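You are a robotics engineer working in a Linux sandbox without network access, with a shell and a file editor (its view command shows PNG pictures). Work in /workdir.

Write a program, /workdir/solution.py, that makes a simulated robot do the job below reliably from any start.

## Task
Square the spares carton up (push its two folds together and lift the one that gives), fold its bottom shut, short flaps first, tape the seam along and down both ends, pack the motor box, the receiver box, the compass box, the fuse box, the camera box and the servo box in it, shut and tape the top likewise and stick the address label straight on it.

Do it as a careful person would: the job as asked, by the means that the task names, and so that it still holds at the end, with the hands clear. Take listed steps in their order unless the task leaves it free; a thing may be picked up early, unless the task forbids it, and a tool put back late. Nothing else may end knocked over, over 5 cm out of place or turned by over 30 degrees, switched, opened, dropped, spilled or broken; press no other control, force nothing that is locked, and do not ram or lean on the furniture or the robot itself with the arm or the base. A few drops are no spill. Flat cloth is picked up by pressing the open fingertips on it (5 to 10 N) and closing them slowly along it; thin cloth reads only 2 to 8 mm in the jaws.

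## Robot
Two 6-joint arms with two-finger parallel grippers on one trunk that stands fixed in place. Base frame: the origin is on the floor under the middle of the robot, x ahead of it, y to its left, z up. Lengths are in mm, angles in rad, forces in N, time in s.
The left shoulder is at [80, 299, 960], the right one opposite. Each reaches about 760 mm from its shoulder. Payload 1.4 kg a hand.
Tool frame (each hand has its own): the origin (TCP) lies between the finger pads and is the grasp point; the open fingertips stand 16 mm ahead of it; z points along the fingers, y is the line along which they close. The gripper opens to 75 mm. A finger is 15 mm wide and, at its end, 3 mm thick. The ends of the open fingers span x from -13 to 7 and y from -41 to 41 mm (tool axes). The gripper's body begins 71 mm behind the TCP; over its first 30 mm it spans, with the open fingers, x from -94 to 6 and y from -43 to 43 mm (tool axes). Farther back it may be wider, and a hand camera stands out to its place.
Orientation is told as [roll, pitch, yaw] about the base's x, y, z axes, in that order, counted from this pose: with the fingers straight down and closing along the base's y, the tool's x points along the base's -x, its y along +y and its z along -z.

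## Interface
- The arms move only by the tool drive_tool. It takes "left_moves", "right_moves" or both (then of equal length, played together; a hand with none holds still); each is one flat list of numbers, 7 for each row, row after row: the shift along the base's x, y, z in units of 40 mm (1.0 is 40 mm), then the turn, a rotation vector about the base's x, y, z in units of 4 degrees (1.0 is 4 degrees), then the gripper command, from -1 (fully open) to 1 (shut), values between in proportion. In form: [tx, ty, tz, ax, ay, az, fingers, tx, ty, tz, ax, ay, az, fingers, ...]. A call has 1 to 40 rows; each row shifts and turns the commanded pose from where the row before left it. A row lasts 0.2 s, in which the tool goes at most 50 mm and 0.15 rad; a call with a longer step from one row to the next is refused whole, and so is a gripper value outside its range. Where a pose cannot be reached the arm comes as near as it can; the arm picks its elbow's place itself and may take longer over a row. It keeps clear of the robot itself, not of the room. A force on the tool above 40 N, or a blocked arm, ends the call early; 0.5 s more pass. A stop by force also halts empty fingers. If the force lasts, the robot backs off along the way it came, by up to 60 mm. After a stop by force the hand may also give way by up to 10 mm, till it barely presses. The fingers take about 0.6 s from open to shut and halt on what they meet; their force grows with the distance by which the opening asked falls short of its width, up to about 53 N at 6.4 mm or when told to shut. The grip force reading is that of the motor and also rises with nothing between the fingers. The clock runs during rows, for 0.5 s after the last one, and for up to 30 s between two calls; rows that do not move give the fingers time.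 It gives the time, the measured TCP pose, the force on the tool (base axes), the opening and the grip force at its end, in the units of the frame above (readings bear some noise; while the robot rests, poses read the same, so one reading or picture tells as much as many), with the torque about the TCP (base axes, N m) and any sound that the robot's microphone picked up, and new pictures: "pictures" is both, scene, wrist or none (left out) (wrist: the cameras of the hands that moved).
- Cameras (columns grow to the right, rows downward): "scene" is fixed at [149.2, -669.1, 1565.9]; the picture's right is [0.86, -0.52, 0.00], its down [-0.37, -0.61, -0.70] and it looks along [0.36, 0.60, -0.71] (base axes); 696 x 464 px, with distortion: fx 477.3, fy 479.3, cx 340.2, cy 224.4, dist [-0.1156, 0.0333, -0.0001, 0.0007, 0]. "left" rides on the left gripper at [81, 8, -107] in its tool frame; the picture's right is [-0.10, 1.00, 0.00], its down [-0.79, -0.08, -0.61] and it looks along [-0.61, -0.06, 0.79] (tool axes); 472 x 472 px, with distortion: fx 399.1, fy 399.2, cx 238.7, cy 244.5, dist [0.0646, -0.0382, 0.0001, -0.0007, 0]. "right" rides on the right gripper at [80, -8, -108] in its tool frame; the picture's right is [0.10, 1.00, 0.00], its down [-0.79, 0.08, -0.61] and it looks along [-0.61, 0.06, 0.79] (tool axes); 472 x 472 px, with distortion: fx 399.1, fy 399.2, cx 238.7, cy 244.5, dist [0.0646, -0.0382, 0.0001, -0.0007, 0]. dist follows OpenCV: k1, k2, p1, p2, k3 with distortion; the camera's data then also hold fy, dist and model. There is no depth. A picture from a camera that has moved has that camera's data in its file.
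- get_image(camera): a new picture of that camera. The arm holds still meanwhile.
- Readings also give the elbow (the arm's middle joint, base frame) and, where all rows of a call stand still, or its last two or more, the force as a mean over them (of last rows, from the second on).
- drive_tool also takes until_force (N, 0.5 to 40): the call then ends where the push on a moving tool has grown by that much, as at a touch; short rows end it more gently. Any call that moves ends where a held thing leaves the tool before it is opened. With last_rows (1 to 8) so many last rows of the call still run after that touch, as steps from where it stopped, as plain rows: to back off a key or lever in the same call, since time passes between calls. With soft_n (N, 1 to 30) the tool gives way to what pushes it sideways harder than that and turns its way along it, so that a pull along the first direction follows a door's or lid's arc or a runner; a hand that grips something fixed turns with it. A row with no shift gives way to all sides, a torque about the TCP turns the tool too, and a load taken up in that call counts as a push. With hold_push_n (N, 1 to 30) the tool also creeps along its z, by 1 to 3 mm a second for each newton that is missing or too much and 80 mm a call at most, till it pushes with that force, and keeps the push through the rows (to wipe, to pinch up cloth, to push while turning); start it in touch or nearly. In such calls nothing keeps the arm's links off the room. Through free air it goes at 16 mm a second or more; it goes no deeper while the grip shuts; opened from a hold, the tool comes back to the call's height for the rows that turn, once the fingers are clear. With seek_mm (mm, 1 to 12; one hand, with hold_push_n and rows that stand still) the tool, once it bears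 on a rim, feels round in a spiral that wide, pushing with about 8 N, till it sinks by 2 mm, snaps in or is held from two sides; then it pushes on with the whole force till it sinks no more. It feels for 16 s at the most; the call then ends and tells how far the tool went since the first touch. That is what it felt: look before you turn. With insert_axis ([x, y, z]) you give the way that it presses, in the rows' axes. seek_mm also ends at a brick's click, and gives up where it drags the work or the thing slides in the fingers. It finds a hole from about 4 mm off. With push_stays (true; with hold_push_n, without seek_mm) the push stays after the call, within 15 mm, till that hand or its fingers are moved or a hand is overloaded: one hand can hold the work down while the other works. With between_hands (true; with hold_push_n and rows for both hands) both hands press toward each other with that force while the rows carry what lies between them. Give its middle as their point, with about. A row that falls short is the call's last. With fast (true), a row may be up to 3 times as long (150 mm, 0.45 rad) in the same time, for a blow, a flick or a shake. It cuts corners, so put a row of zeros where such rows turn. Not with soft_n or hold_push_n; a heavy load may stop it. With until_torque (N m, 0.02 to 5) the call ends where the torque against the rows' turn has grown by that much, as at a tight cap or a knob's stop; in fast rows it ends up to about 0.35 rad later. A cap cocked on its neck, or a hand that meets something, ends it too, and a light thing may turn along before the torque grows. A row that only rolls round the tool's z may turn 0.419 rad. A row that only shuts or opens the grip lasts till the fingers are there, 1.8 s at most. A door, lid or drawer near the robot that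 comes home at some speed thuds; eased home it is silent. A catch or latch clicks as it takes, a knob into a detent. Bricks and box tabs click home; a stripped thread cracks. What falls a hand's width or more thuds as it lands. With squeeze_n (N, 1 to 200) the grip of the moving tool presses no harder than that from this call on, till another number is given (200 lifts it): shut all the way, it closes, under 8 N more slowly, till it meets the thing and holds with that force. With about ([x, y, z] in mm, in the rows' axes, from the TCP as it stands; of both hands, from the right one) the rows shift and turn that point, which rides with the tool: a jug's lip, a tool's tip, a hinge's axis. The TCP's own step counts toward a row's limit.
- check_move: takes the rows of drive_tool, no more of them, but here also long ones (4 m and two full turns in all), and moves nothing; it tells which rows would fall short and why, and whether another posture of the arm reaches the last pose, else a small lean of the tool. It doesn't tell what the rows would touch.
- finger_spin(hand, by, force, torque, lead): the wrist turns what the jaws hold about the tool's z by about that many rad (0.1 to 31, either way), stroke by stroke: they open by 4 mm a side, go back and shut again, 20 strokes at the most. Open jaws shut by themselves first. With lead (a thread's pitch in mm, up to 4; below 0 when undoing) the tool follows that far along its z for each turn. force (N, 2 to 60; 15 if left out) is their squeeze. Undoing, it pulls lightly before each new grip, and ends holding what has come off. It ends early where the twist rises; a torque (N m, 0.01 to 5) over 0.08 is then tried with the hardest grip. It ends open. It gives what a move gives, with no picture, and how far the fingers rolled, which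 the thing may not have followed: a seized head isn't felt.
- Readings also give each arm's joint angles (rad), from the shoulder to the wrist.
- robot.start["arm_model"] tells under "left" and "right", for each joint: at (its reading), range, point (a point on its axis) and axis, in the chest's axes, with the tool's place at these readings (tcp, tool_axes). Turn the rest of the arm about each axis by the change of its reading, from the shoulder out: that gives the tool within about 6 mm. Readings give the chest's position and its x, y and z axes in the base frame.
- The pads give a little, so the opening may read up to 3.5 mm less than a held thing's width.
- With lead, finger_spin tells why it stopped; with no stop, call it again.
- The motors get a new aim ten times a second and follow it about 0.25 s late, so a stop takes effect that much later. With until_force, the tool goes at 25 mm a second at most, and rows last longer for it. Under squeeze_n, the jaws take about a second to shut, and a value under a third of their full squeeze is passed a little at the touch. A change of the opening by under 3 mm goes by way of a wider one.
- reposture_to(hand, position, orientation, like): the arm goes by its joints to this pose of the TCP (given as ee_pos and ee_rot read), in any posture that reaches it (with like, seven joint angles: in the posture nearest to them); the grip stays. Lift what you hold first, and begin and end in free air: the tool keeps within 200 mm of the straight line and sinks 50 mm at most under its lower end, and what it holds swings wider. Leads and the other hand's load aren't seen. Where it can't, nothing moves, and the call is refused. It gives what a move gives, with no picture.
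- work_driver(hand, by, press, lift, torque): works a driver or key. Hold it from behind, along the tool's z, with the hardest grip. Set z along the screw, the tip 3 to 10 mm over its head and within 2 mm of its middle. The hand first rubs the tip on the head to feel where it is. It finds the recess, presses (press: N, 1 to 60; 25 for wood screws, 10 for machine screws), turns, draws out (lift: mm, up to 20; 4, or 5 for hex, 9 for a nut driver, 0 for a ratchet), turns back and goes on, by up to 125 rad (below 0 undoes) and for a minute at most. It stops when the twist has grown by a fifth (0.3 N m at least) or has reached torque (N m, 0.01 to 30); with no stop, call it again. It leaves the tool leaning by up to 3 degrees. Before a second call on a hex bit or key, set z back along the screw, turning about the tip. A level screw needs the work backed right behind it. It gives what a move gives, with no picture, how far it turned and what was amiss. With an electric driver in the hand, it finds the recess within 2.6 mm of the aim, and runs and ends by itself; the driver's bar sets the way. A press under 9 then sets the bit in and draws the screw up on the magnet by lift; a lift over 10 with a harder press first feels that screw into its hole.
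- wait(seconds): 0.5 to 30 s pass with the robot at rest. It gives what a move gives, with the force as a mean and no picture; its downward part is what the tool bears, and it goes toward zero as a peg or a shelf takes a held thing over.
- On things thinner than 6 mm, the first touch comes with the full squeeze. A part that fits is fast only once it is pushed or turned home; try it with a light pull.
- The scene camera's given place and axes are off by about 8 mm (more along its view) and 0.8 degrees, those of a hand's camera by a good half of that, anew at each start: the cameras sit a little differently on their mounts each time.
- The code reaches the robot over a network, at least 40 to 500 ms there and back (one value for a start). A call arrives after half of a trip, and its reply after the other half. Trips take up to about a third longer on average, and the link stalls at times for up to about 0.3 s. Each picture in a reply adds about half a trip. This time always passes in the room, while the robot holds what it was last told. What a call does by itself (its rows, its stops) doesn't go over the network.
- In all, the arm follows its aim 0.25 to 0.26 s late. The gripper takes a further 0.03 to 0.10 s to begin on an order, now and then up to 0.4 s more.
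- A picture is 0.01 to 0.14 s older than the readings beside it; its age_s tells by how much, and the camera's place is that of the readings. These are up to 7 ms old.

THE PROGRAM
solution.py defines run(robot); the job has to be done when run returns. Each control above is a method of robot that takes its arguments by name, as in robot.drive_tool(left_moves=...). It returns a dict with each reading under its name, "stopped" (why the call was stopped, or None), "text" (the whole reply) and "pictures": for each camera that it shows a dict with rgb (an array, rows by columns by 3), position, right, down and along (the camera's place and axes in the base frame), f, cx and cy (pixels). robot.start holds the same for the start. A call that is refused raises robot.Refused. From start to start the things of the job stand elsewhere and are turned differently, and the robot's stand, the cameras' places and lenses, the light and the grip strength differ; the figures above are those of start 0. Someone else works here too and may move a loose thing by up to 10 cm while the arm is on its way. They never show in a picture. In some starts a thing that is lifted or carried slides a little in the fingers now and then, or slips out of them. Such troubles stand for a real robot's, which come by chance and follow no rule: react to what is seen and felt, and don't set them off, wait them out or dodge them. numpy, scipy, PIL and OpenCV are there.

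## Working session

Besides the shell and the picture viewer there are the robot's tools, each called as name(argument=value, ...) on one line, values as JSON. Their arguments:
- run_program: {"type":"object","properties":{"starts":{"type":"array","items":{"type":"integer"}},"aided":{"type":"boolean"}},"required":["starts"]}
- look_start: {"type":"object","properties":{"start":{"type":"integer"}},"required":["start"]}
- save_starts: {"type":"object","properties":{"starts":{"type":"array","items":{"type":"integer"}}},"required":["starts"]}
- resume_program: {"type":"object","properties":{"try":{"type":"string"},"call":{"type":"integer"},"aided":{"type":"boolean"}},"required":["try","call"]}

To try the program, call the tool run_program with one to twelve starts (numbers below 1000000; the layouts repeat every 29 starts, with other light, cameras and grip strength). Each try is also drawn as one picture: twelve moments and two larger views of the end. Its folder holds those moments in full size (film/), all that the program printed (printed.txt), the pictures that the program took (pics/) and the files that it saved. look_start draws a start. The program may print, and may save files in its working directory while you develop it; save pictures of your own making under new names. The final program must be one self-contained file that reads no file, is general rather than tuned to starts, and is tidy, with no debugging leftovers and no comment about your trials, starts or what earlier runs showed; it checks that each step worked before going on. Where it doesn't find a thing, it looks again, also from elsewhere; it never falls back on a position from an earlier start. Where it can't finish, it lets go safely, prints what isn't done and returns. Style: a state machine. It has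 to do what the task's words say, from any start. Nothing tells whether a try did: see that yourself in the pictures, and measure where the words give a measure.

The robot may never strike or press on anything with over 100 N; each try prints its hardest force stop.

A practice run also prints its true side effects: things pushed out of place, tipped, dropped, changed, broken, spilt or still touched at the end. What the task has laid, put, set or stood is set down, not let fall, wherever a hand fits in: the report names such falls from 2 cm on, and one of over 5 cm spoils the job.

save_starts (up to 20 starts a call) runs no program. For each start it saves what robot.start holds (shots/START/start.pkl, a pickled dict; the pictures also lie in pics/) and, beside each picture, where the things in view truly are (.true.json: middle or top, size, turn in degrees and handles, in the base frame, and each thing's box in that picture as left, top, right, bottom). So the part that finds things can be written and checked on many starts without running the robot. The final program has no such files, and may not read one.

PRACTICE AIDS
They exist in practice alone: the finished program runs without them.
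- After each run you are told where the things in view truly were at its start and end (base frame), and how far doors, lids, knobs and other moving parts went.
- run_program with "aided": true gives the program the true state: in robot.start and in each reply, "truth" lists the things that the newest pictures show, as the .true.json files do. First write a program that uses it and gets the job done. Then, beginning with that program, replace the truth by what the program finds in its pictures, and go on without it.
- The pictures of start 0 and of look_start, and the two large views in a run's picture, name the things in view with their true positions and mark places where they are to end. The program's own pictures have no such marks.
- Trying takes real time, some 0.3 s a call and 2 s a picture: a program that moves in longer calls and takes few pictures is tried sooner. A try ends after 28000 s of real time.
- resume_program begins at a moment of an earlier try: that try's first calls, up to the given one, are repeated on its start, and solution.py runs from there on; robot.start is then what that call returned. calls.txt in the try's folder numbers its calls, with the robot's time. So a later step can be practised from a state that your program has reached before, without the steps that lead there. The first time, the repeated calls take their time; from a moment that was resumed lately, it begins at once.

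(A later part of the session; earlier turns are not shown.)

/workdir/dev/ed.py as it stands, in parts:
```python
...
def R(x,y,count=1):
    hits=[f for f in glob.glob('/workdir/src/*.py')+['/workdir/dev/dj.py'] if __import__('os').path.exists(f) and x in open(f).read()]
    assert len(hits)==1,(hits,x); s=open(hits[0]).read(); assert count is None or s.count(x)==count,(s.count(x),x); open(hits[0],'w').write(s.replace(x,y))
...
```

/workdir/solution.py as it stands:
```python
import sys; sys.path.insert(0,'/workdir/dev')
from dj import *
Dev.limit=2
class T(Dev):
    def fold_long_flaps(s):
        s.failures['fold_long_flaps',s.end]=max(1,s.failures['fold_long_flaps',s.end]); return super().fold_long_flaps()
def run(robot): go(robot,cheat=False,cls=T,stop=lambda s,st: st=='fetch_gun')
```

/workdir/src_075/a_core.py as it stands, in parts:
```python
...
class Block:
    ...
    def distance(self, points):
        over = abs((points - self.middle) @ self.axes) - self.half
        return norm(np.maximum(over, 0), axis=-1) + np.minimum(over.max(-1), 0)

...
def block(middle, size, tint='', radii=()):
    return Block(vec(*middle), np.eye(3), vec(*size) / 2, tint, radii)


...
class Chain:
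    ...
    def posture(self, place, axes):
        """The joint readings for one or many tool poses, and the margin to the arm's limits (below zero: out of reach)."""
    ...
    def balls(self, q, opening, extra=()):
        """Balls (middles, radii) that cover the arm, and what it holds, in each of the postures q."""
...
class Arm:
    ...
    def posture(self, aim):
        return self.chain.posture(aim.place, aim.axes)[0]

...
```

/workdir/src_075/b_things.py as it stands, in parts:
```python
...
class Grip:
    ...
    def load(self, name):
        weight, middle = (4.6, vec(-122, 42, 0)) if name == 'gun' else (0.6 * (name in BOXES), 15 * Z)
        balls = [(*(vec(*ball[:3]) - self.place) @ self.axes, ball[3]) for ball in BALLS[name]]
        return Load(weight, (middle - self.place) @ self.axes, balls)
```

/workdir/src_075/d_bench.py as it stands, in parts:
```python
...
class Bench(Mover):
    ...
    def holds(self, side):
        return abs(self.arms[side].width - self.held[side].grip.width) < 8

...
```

```bash
cd /workdir && cat runs/078_start174/log.txt | cut -c1-200; grep -n "robot's body\|other arm" runs/075_start198/log.txt | cut -c1-400
```

```text
resumed /workdir/runs/075_start174/state488.npy 0.3
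== fold_long_flaps #488 t=830
 see[490, 492, 493] carton[439 43 793] D122 sh88 fl[90 90 90 90 0 92 0 92] d[1 -1 1]+0 true sh88 fl[. 90 . 90 0 94 0 94] sup0.94/251
  #497 L[367 159 798] e[0 -1 0] F[0 0 -1] w65 R[511 -71 799] e[2 0 1] F[1 1 1] w0 lt=94 rt=94 th=88 
  #498 R[508 -72 797] e[-1 0 -1] F[0 0 0] w0 lt=94 rt=94 th=88 
  #499 L[384 143 804] e[6 1 5] F[-4 8 1] w64 R[488 -55 792] e[-10 -1 -7] F[3 -8 0] w0 lt=94 rt=94 th=88 
  #500 L[376 111 804] e[4 3 0] F[-3 6 -1] w64 R[500 -75 798] e[-7 2 -6] F[3 -4 -2] w0 lt=94 rt=94 th=88 
  #501 L[369 60 804] e[4 1 3] F[-4 6 0] w64 R[515 -109 798] e[-5 1 -3] F[3 -5 0] w0 lt=94 rt=94 th=88 
  #502 L[369 56 804] e[5 1 5] F[-5 6 2] w64 R[516 -112 797] e[-5 1 -2] F[3 -4 0] w0 lt=94 rt=94 th=88 
  #503 L[350 72 803] e[1 0 4] F[1 -2 0] w64 R[531 -131 794] e[-5 -2 -5] F[-4 1 1] w0 lt=94 rt=94 th=88 
 see[505, 507, 508] carton[441 -29 793] D131 sh87 fl[86 90 90 90 -1 92 1 92] d[-1 0 1]+0 true sh88 fl[. 90 90 90 0 94 0 94] sup0.94/215
== break_crease #509 t=872
  #514 L[501 53 906] e[1 0 2] F[-3 0 0] w0 R[361 -86 840] e[0 1 4] F[0 -1 -1] w0 lt=94 rt=94 th=88 
  #515 L[501 51 905] e[0 -1 1] F[-2 0 0] w0 R[363 -85 840] e[2 2 4] F[0 1 0] w0 lt=94 rt=94 th=88 
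  #516 L[455 11 888] e[-11 -11 -10] F[1 0 0] w0 R[366 -81 835] e[5 6 -1] F[0 0 -1] w0 ft=52 lt=94 rt=94 th=88 
  #517 L[467 24 899] e[1 2 0] F[-1 0 -1] w0 R[363 -86 837] e[2 1 1] F[0 1 -1] w0 ft=48 lt=94 rt=94 th=88 
== fold_long_flaps #518 t=898
 see[520, 522, 523] carton[446 -14 793] D139 sh87 fl[86 90 90 90 48 92 1 92] d[-2 -2 1]+0 true sh88 fl[. 90 90 90 48 94 1 94] sup1.00/192
  #527 L[341 75 799] e[0 0 0] F[0 0 0] w64 R[547 -102 796] e[-1 0 -3] F[0 1 0] w0 ft=48 lt=94 rt=94 th=88 
  #528 R[547 -102 796] e[-1 0 -3] F[0 -1 0] w0 ft=48 lt=94 rt=94 th=88 
  #529 L[365 59 806] e[8 -3 8] F[-8 8 -1] w64 R[532 -89 804] e[0 -1 5] F[8 -6 0] w0 ft=48 lt=94 rt=94 th=88 
  #530 L[365 60 809] e[6 0 -1] F[-5 5 -3] w64 R[526 -97 814] e[-1 0 4] F[4 -4 1] w0 ft=48 lt=94 rt=94 th=88 
  #531 L[371 55 807] e[7 -1 3] F[-5 5 0] w64 R[520 -111 809] e[-1 0 5] F[4 -5 0] w0 ft=48 lt=94 rt=94 th=88 
  #532 L[372 55 806] e[8 -1 5] F[-6 6 2] w64 R[520 -113 807] e[0 0 5] F[6 -5 0] w0 ft=48 lt=94 rt=94 th=88 
  #533 L[354 70 805] e[5 -1 3] F[2 -1 -1] w64 R[539 -130 809] e[4 -2 7] F[3 -1 -1] w0 ft=48 lt=94 rt=93 th=88 
 see[535, 537, 538] carton[447 -28 793] D132 sh88 fl[86 90 90 90 47 93 2 92] d[-1 0 1]-0 true sh88 fl[. 90 90 . 48 93 1 94] sup0.98/252
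== break_crease #539 t=943
  #544 L[522 33 836] e[0 0 0] F[0 0 -1] w0 R[387 -109 902] e[-1 0 -2] F[0 0 0] w0 ft=48 lt=94 rt=93 th=88 
  #545 R[388 -109 903] e[0 0 0] F[0 0 1] w0 ft=48 lt=94 rt=93 th=88 
  #546 L[519 31 832] e[-3 -2 -3] F[-4 0 0] w0 R[430 -72 898] e[7 6 0] F[3 1 0] w0 bt=47 ft=48 lt=94 rt=93 th=88 
  #547 L[521 34 834] e[-1 1 -2] F[-3 -1 0] w0 R[426 -79 902] e[3 0 3] F[2 1 -1] w0 bt=47 ft=48 lt=94 rt=93 th=88 
== fold_long_flaps #548 t=968
 see[550, 552, 553] carton[444 -31 793] D133 sh87 fl[85 90 90 90 48 93 47 92] d[0 1 1]+0 true sh88 fl[. 90 90 . 48 93 47 94] sup0.93/200
  #558 L[464 17 897] e[0 0 0] F[1 1 0] w0 R[423 -81 897] e[0 0 0] F[0 0 0] w0 bt=47 ft=48 lt=94 rt=93 th=88 
  #559 L[422 8 841] e[-21 10 -4] F[-4 3 13] w0 R[436 -58 841] e[-9 2 -4] F[-1 0 9] w0 lt=94 rt=93 th=88 
  #560 L[424 8 843] e[-19 10 -2] F[-4 2 10] w38 lt=94 rt=93 th=88 
  #561 L[407 -5 841] e[-18 17 -5] F[-2 2 22] w38 lt=94 rt=93 th=88 
  #562 R[410 -93 887] e[2 2 2] F[2 1 -1] w0 lt=94 rt=93 th=88 
== end #562 t=991
80:  #197 L[-4 -53 1189] e[-245 39 318] F[2 0 1] w64 fb=51 lb=95 rb=95 th=88 !! left hand : row 17 (row 17: the arm would meet the robot's body; short by 22.0 mm and 0.122 rad)
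88:  #207 L[-6 -56 1196] e[0 -3 -5] F[2 -3 -1] w72 fb=51 lb=95 rb=95 th=88 !! left hand : row 1 (row 1: the arm would meet the robot's body; short by 3.0 mm and 0.017 rad)
118:  #270 L[243 -7 913] e[9 84 42] F[1 0 0] w63 fb=53 lb=95 th=88 !! left hand : row 17 (row 17: the arm would meet the other arm; short by 26.0 mm and 0.105 rad)
```

```bash
cd /workdir && sed -n 70,125p runs/075_start198/log.txt | cut -c1-230; ls runs/078_start174/film
```

```text
  #177 L[374 38 837] e[0 2 -3] F[0 0 0] w46 R[403 -85 964] e[0 0 0] F[0 0 0] w0 fb=51 lb=95 rb=95 th=88 
  #178 R[404 -85 1094] e[1 0 0] F[-1 -1 -1] w8 fb=51 lb=95 rb=95 th=88 
  #179 R[404 -85 1094] e[2 1 1] F[0 0 0] w8 fb=51 lb=95 rb=95 th=88 
  #180 R[404 -85 1094] e[2 0 0] F[0 0 0] w8 fb=51 lb=95 rb=95 th=88 
  #181 L[349 66 969] e[1 2 -2] F[0 0 0] w54 fb=51 lb=95 rb=95 th=88 
  #182 L[349 65 974] e[1 1 2] F[-1 0 -1] w54 fb=51 lb=95 rb=95 th=88 
  #183 L[349 63 973] e[1 0 2] F[0 -1 1] w54 fb=51 lb=95 rb=95 th=88 
== fold_long_flaps #186 t=365
 see[188, 190, 191] NONE carton[375 -127 871] D165 sh92 fl[-1 nan nan 0 2 95 51 95] sup0.39/208
 see[188, 190, 191, 193, 195, 196] carton[377 -127 871] D165 sh92 fl[-1 0 -1 0 2 92 51 94] d[1 1 0]+0 true sh92 fl[-1 . 1 0 2 95 51 95] sup0.96/469
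  #197 L[-4 -53 1189] e[-245 39 318] F[2 0 1] w64 fb=51 lb=95 rb=95 th=88 !! left hand : row 17 (row 17: the arm would meet the robot's body; short by 22.0 mm and 0.122 rad)
!! TROUBLE a move ended early: out of reach
  #201 L[-6 -53 1190] e[-2 0 1] F[2 0 0] w64 R[319 -57 1019] e[-1 0 0] F[0 1 1] w75 fb=51 lb=95 rb=95 th=88 
  #202 R[319 -58 1032] e[1 -1 2] F[-1 -1 -1] w75 fb=51 lb=95 rb=95 th=88 
  #203 R[318 -57 1031] e[0 0 2] F[0 0 0] w75 fb=51 lb=95 rb=95 th=88 
  #204 R[319 -57 1031] e[0 0 2] F[0 -1 0] w75 fb=51 lb=95 rb=95 th=88 
  #205 L[-6 -57 1196] e[-1 -4 -4] F[0 0 -1] w72 fb=51 lb=95 rb=95 th=88 
  #206 L[-6 -56 1195] e[0 -3 -5] F[2 -2 -1] w72 fb=51 lb=95 rb=95 th=88 
  #207 L[-6 -56 1196] e[0 -3 -5] F[2 -3 -1] w72 fb=51 lb=95 rb=95 th=88 !! left hand : row 1 (row 1: the arm would meet the robot's body; short by 3.0 mm and 0.017 rad)
== fold_long_flaps #210 t=418
 see[212, 214, 215] carton[377 -127 871] D165 sh92 fl[-1 0 0 0 3 92 52 94] d[1 1 0]-0 true sh92 fl[-1 . 1 . 2 95 51 95] sup0.96/189
  #219 L[242 -93 870] e[0 -2 -1] F[0 -1 0] w64 R[504 -160 869] e[-2 2 -3] F[0 -1 0] w0 fb=51 lb=95 rb=95 th=88 
  #220 L[241 -89 869] e[0 1 -2] F[0 1 0] w64 R[506 -161 870] e[-1 1 -1] F[0 0 0] w0 fb=51 lb=95 rb=95 th=88 
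  #221 L[264 -99 877] e[3 -3 6] F[-8 1 0] w64 R[482 -154 871] e[-4 2 0] F[10 -3 0] w0 fb=51 lb=95 rb=95 th=88 
  #222 L[300 -38 889] e[1 -5 6] F[-7 3 1] w64 R[500 -140 878] e[-3 1 -4] F[5 -4 -2] w0 fb=51 lb=95 rb=95 th=88 
  #223 L[360 42 886] e[1 -6 9] F[-5 4 0] w64 R[518 -114 875] e[-2 2 -1] F[2 -3 0] w0 fb=51 lb=95 rb=95 th=88 
  #224 L[363 51 878] e[-1 -4 6] F[-6 6 0] w64 R[517 -109 876] e[-4 4 4] F[5 -5 1] w0 fb=51 lb=95 rb=95 th=88 
  #225 L[348 69 878] e[-1 -2 5] F[0 0 -3] w64 R[534 -129 874] e[-2 0 1] F[-1 0 0] w0 fb=51 lb=95 rb=95 th=88 
 see[227, 229, 230] carton[438 -31 871] D134 sh92 fl[-1 0 -1 0 2 92 51 94] d[1 0 0]-0 true sh92 fl[. 0 . . 2 95 51 95] sup0.93/260
  #235 L[495 48 972] e[-2 1 -10] F[-4 1 0] w0 fb=51 lb=95 rb=95 th=88 
  #236 L[497 48 979] e[0 1 -3] F[-1 0 0] w0 fb=51 lb=95 rb=95 th=88 
  #237 L[486 39 986] e[0 3 2] F[2 -1 0] w0 R[426 -55 916] e[-9 0 -7] F[-3 0 15] w0 lb=95 rb=95 th=88 
  #238 L[421 8 919] e[-21 14 -5] F[-3 6 11] w0 R[420 -64 897] e[-15 -10 -27] F[1 1 12] w0 bb=15 lb=95 rb=95 th=88 
  #239 L[427 28 896] e[-15 34 -28] F[1 5 2] w40 bb=10 lb=95 rb=95 th=88 
  #240 L[389 36 860] e[-32 57 -64] F[4 4 6] w40 bb=12 lb=95 rb=95 th=88 
  #241 R[399 -89 963] e[0 1 0] F[0 1 0] w0 fb=53 lb=95 th=88 
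!! TROUBLE the long flaps do not lie flat
  #245 L[364 32 848] e[-2 1 2] F[1 -1 1] w41 R[396 -85 965] e[-1 1 0] F[0 0 0] w0 fb=53 lb=95 th=88 
  #246 R[397 -83 1096] e[1 2 1] F[0 0 -1] w8 fb=53 lb=95 th=88 
  #247 R[396 -83 1095] e[0 2 0] F[0 0 -2] w8 fb=53 lb=95 th=88 
  #248 R[396 -84 1095] e[0 0 0] F[0 0 0] w8 fb=53 lb=95 th=88 
  #249 L[346 52 967] e[1 1 3] F[-1 0 -2] w48 fb=53 lb=95 th=88 
  #250 L[346 52 966] e[0 1 3] F[0 -1 0] w48 fb=53 lb=95 th=88 
  #251 L[345 50 965] e[0 0 2] F[0 1 0] w48 fb=53 lb=95 th=88 
== fold_long_flaps #254 t=506
 see[256, 258, 259] NONE carton[368 -129 871] D164 sh92 fl[-1 nan nan 0 3 93 53 95] sup0.40/274
 see[256, 258, 259, 261, 263, 264] NONE carton[368 -129 871] D164 sh92 fl[-1 1 nan 0 3 93 53 95] sup0.25/433
 see[261, 263, 264, 266, 268, 269] carton[369 -129 871] D164 sh92 fl[-2 1 -1 -1 3 92 53 92] d[1 0 0]+0 true sh92 fl[-1 1 . 0 3 93 53 95] sup0.90/462
  #270 L[243 -7 913] e[9 84 42] F[1 0 0] w63 fb=53 lb=95 th=88 !! left hand : row 17 (row 17: the arm would meet the other arm; short by 26.0 mm and 0.105 rad)
!! TROUBLE a move ended early: out of reach
== end #273 t=553
00_0s.png
01_38s.png
02_82s.png
03_120s.png
04_172s.png
05_241s.png
06_378s.png
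07_528s.png
08_693s.png
09_810s.png
10_904s.png
11_991s.png
```

View /workdir/runs/078_start174/film.png

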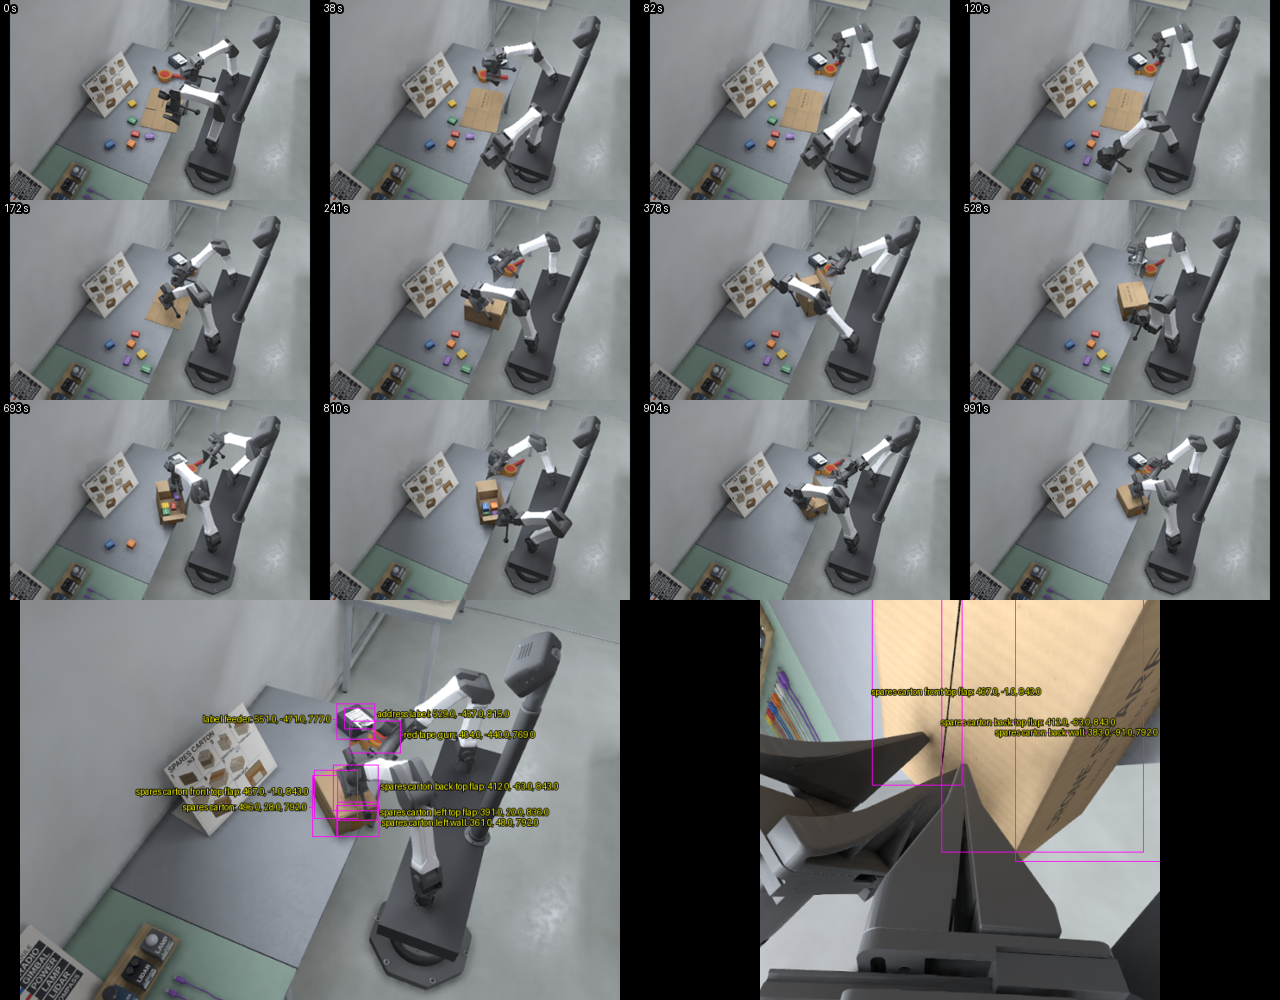

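```bash
cd /workdir && cat dev/ed.py | head -30 && cat > /tmp/e.py <<'EOF'
import sys; sys.path.insert(0,'/workdir/dev')
from ed import *
R("TRUNK = [block((0, 0, 832), (344, 910, 104)), *(block((60, 300 * sign, 920), (140, 130, 70)) for sign in (1, -1))]",
  "TRUNK = [block((0, 0, 832), (344, 910, 104)), block((-70, 0, 1340), (200, 160, 920)),\n         *(block((60, 300 * sign, 920), (140, 130, 70)) for sign in (1, -1))]")
R('''        arm, other = self.arms[side], self.arms[OTHER[side]]
        middles, radii = arm.chain.balls(q, opening, arm.load.balls if laden else ())
        gap = middles[..., 2] - TABLE
        for b in blocks:
            gap = np.minimum(gap, b.distance(middles))
        (theirs,), sizes = other.chain.balls(other.posture(other.aim), other.aim.opening, other.load.balls)
        squares = (middles ** 2).sum(-1)[..., None] - 2 * middles @ theirs.T + (theirs ** 2).sum(-1)
        return (np.minimum(gap, (np.sqrt(abs(squares)) - sizes - 12).min(-1)) - radii)[:, 1:], radii[1:]
''','''        arm = self.arms[side]
        middles, radii = arm.chain.balls(q, opening, arm.load.balls if laden else ())
        gap = np.minimum(middles[..., 2] - TABLE, self.arms[OTHER[side]].distance(middles))
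        for b in blocks:
            gap = np.minimum(gap, b.distance(middles))
        return (gap - radii)[:, 1:], radii[1:]
''')
R('''    def margin(self, aim):
''','''    def distance(self, points):
        """How far points are from the arm at its aim, and from what it holds."""
        (middles,), radii = self.chain.balls(self.posture(self.aim), self.aim.opening, self.load.balls)
        squares = (points ** 2).sum(-1)[..., None] - 2 * points @ middles.T + (middles ** 2).sum(-1)
        return (np.sqrt(abs(squares)) - radii - 12).min(-1)

    def margin(self, aim):
''')
R('''        """Takes the hands through free air to their goals, one after the other."""
        for side, goal in goals.items():
''','''        """Takes the hands through free air to their goals, one after the other; a hand waits for one that is in its way."""
        for side, goal in sorted(goals.items(), key=lambda pair: self.crowded(*pair)):
''')
R('''    def travel(self, **goals):
''','''    def crowded(self, side, aim):
        middles, radii = self.arms[side].chain.balls(self.arms[side].posture(aim), aim.opening)
        return (self.arms[OTHER[side]].distance(middles) - radii).min() < 30

    def travel(self, **goals):
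''')
EOF
python3 /tmp/e.py && time python3 dev/sim.py 0 2 7 2>&1 | tail -20
```

```text
import glob
def R(x,y,count=1):
    hits=[f for f in glob.glob('/workdir/src/*.py')+['/workdir/dev/dj.py'] if __import__('os').path.exists(f) and x in open(f).read()]
    assert len(hits)==1,(hits,x); s=open(hits[0]).read(); assert count is None or s.count(x)==count,(s.count(x),x); open(hits[0],'w').write(s.replace(x,y))
def D(name,new):
    """replace a whole def (method or function) by name"""
    import re
    hits=[(f,m) for f in glob.glob('/workdir/src/*.py') for m in re.finditer(r'^( *)def '+name+r'\(',open(f).read(),re.M)]
    assert len(hits)==1,(name,hits); f,m=hits[0]; s=open(f).read(); n=len(m.group(1))
    e=re.compile(r'\n+(?= {0,%d}\S)|\n*\Z'%n).search(s,m.end()); new=new.strip('\n')
    open(f,'w').write(s[:m.start()]+new+(s[e.start():] if new else s[e.end():]))
0: t=970 cpu=42 pics=190 clear=3 pack=8 skew=-15
2: t=1012 cpu=41 pics=200 clear=4 pack=9 skew=0
7: t=931 cpu=38 pics=180 clear=2 pack=7 skew=0
  fold_long_flaps carton-sheet [21 23 17 14]
  lay_carton carton-sheet [14 21 58 70 53 39 29]
  fold_long_flaps carton-sheet [18 21 15 13]
  turn_for_label carton-sheet [13 32 65 69]
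real	1m19.527s
user	1m59.367s
sys	0m0.756s
```

```bash
cd /workdir && ls runs/075_start190 | grep -v "^p[0-9]\|^state" ; tail -32 runs/075_start190/log.txt | cut -c1-230; grep -l "slipped" runs/0[5-7]*/printed.txt runs/0[5-7]*/log.txt 2>/dev/null | sort | xargs grep -h -H "slipped" | cut -c1-150
```

```text
calls.txt
film
film.png
log.pkl
log.txt
pics
printed.txt
solution.py
== tape_seam #235 t=446
  #236 R[496 -135 1032] e[-41 -13 85] F[0 0 5] w0 bb=82 fb=84 lb=96 rb=95 th=88 !! heard: thud stopped in row 16 (right hand): the held thing left the tool; the commanded pose is now the measured one
!! TROUBLE a move ended early: stopped in row 16 (right hand): the held thing left the tool; the commanded pose is now the measured one
  #240 L[441 -24 937] e[0 0 0] F[-2 0 4] w46 R[589 -300 1053] e[-1 0 2] F[1 0 4] w0 bb=82 fb=84 lb=96 rb=95 th=88 
  #241 R[585 -308 1033] e[-4 -8 -30] F[0 0 -1] w8 bb=82 fb=84 lb=96 rb=95 th=88 
  #242 R[589 -304 1051] e[0 -3 -12] F[0 0 -1] w8 bb=82 fb=84 lb=96 rb=95 th=88 
  #243 R[590 -302 1063] e[1 -2 0] F[0 0 0] w8 bb=82 fb=84 lb=96 rb=95 th=88 
  #244 L[407 6 993] e[-10 8 -11] F[0 -1 -1] w54 bb=53 fb=53 lb=95 rb=95 th=88 
  #245 L[416 0 1004] e[-1 2 -1] F[0 0 0] w54 bb=53 fb=53 lb=95 rb=95 th=88 
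  #246 L[417 -2 1006] e[0 0 1] F[1 1 1] w54 bb=53 fb=53 lb=95 rb=95 th=88 
== retrieve_gun #249 t=467
 see[250, 251] NONE  sup0.00/161
 see[253, 254] NONE gun[723 -223 767] y111 sup0.23/129
 see[256, 253, 257] NONE gun[723 -223 767] y111 sup0.14/243
 see[259, 256, 260] NONE gun[723 -223 767] y111 sup0.33/192
 see[262, 259, 263] NONE  sup0.26/220
!! TROUBLE the gun is not to be seen
  #267 L[289 397 985] e[-1 -2 -1] F[1 1 1] w74 R[415 -213 953] e[-1 0 -2] F[0 1 0] w74 bb=53 fb=53 lb=95 rb=95 th=88 
  #268 R[407 -211 984] e[1 1 3] F[1 0 1] w74 bb=53 fb=53 lb=95 rb=95 th=88 
  #269 R[407 -213 984] e[0 0 3] F[1 0 0] w74 bb=53 fb=53 lb=95 rb=95 th=88 
  #270 R[406 -212 982] e[0 1 1] F[0 0 0] w74 bb=53 fb=53 lb=95 rb=95 th=88 
  #271 L[290 396 998] e[1 -1 3] F[0 0 0] w74 bb=53 fb=53 lb=95 rb=95 th=88 
  #272 L[289 396 997] e[0 -1 2] F[0 1 0] w74 bb=53 fb=53 lb=95 rb=95 th=88 
  #273 L[288 397 994] e[-1 0 0] F[0 0 0] w74 bb=53 fb=53 lb=95 rb=95 th=88 
== retrieve_gun #276 t=498
 see[277, 278] NONE  sup0.00/161
 see[280, 281] NONE gun[723 -223 767] y111 sup0.25/117
 see[283, 280, 284] NONE gun[723 -223 767] y111 sup0.14/207
 see[286, 283, 287] NONE gun[723 -223 767] y111 sup0.38/231
 see[289, 286, 290] NONE  sup0.11/235
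!! TROUBLE the gun is not to be seen
== end #293 t=517
runs/050_start1/log.txt:!! TROUBLE the gun has slipped out of the jaws
runs/050_start1/printed.txt:tape_seam: the gun has slipped out of the jaws
```

```bash
cd /workdir && for r in runs/0[5-7]*; do f=$r/printed.txt; [ -f $f ] && grep -H "left the tool\|slipped" $f | cut -c1-90; done; ls -d runs/05[0-9]* runs/06[0-9]* runs/07* | awk -F_ '{print $1}' | uniq -c | awk '$1>3' | tr '\n' ' '; ls runs/075_start190/film
```

```text
runs/050_start1/printed.txt:tape_seam: the gun has slipped out of the jaws
runs/052_start35/printed.txt:fetch_gun: a move ended early: stopped in row 8 (right hand):
runs/057_start73/printed.txt:pack: a move ended early: stopped in row 12 (left hand): the 
runs/057_start79/printed.txt:pack: a move ended early: stopped in row 5 (left hand): the h
runs/057_start83/printed.txt:clear_boxes: a move ended early: stopped in row 10 (left hand
runs/057_start83/printed.txt:fold_long_flaps: a move ended early: stopped in row 15 (left 
runs/059_start90/printed.txt:return_gun: a move ended early: stopped in row 8 (right hand)
runs/059_start90/printed.txt:return_gun: a move ended early: stopped in row 9 (right hand)
runs/059_start97/printed.txt:pack: a move ended early: stopped in row 5 (left hand): the h
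runs/060_start131/printed.txt:clear_boxes: a move ended early: stopped in row 5 (left hand
runs/062_start172/printed.txt:pack: a move ended early: stopped in row 5 (left hand): the 
runs/075_start177/printed.txt:clear_boxes: a move ended early: stopped in row 5 (left hand
runs/075_start177/printed.txt:pack: a move ended early: stopped in row 5 (left hand): the 
runs/075_start177/printed.txt:fetch_gun: a move ended early: stopped in row 11 (right hand
runs/075_start190/printed.txt:clear_boxes: a move ended early: stopped in row 5 (left hand
runs/075_start190/printed.txt:tape_seam: a move ended early: stopped in row 16 (right hand
runs/075_start201/printed.txt:pack: a move ended early: stopped in row 1 (left hand): the 
     10 runs/051      12 runs/052      12 runs/057      10 runs/059      10 runs/060      10 runs/062      10 runs/075 00_0s.png
01_49s.png
02_83s.png
03_123s.png
04_185s.png
05_276s.png
06_349s.png
07_419s.png
08_467s.png
09_483s.png
10_505s.png
11_519s.png
```

View /workdir/runs/075_start190/film.png

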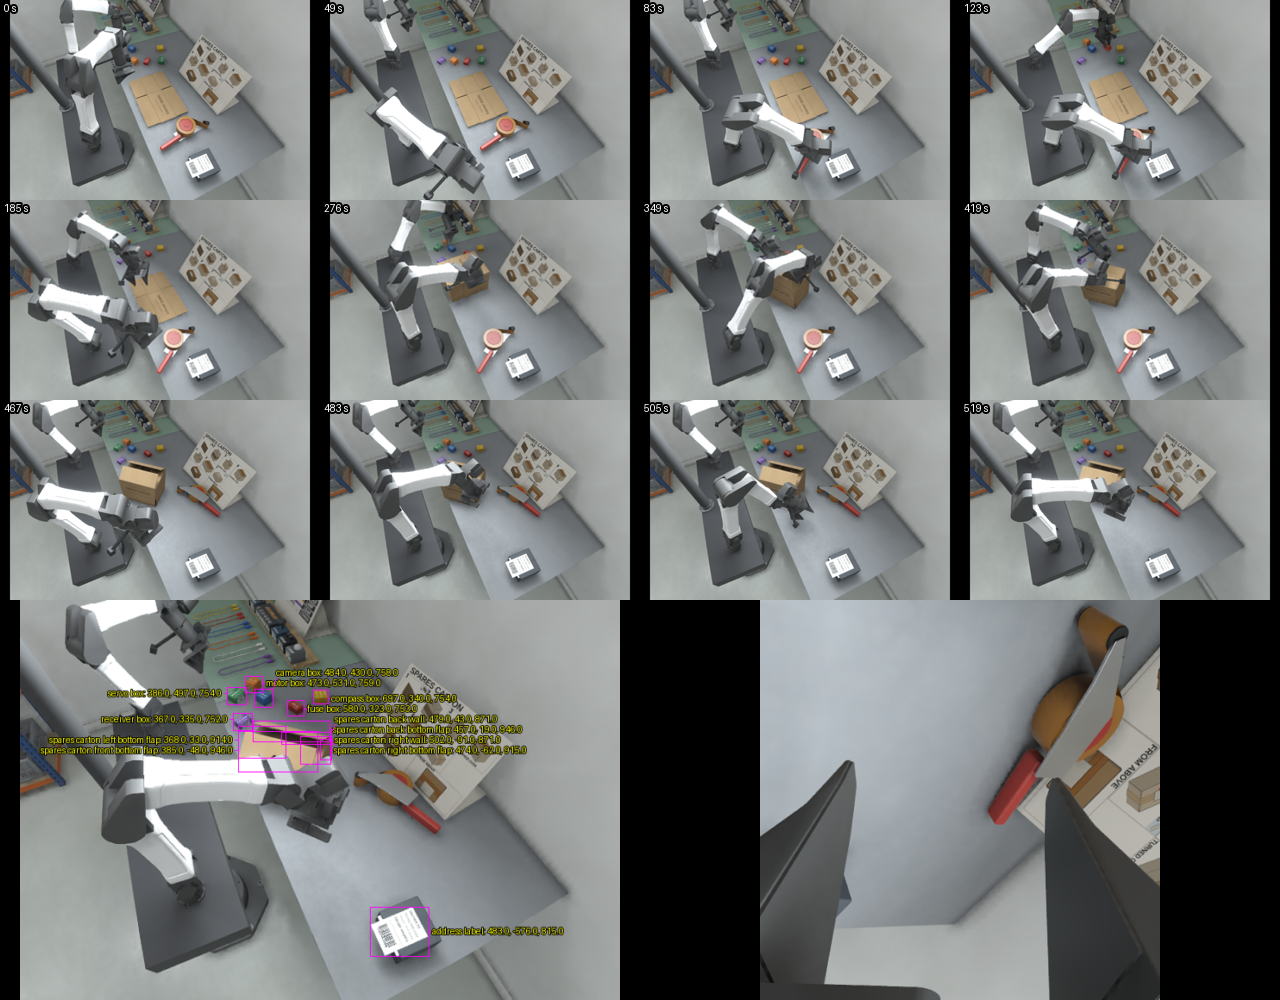

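```bash
cd /workdir && cat dev/wrap.py && cp dev/wrap.py solution.py && rm -rf src_079 && cp -r src src_079 && df -h /workdir | tail -1
```

```text
import sys; sys.path.insert(0,'/workdir/dev')
from dj import *
Dev.limit=3
def run(robot): go(robot,cheat=False)
/dev/vda        252G   14G   68G  18% /
```

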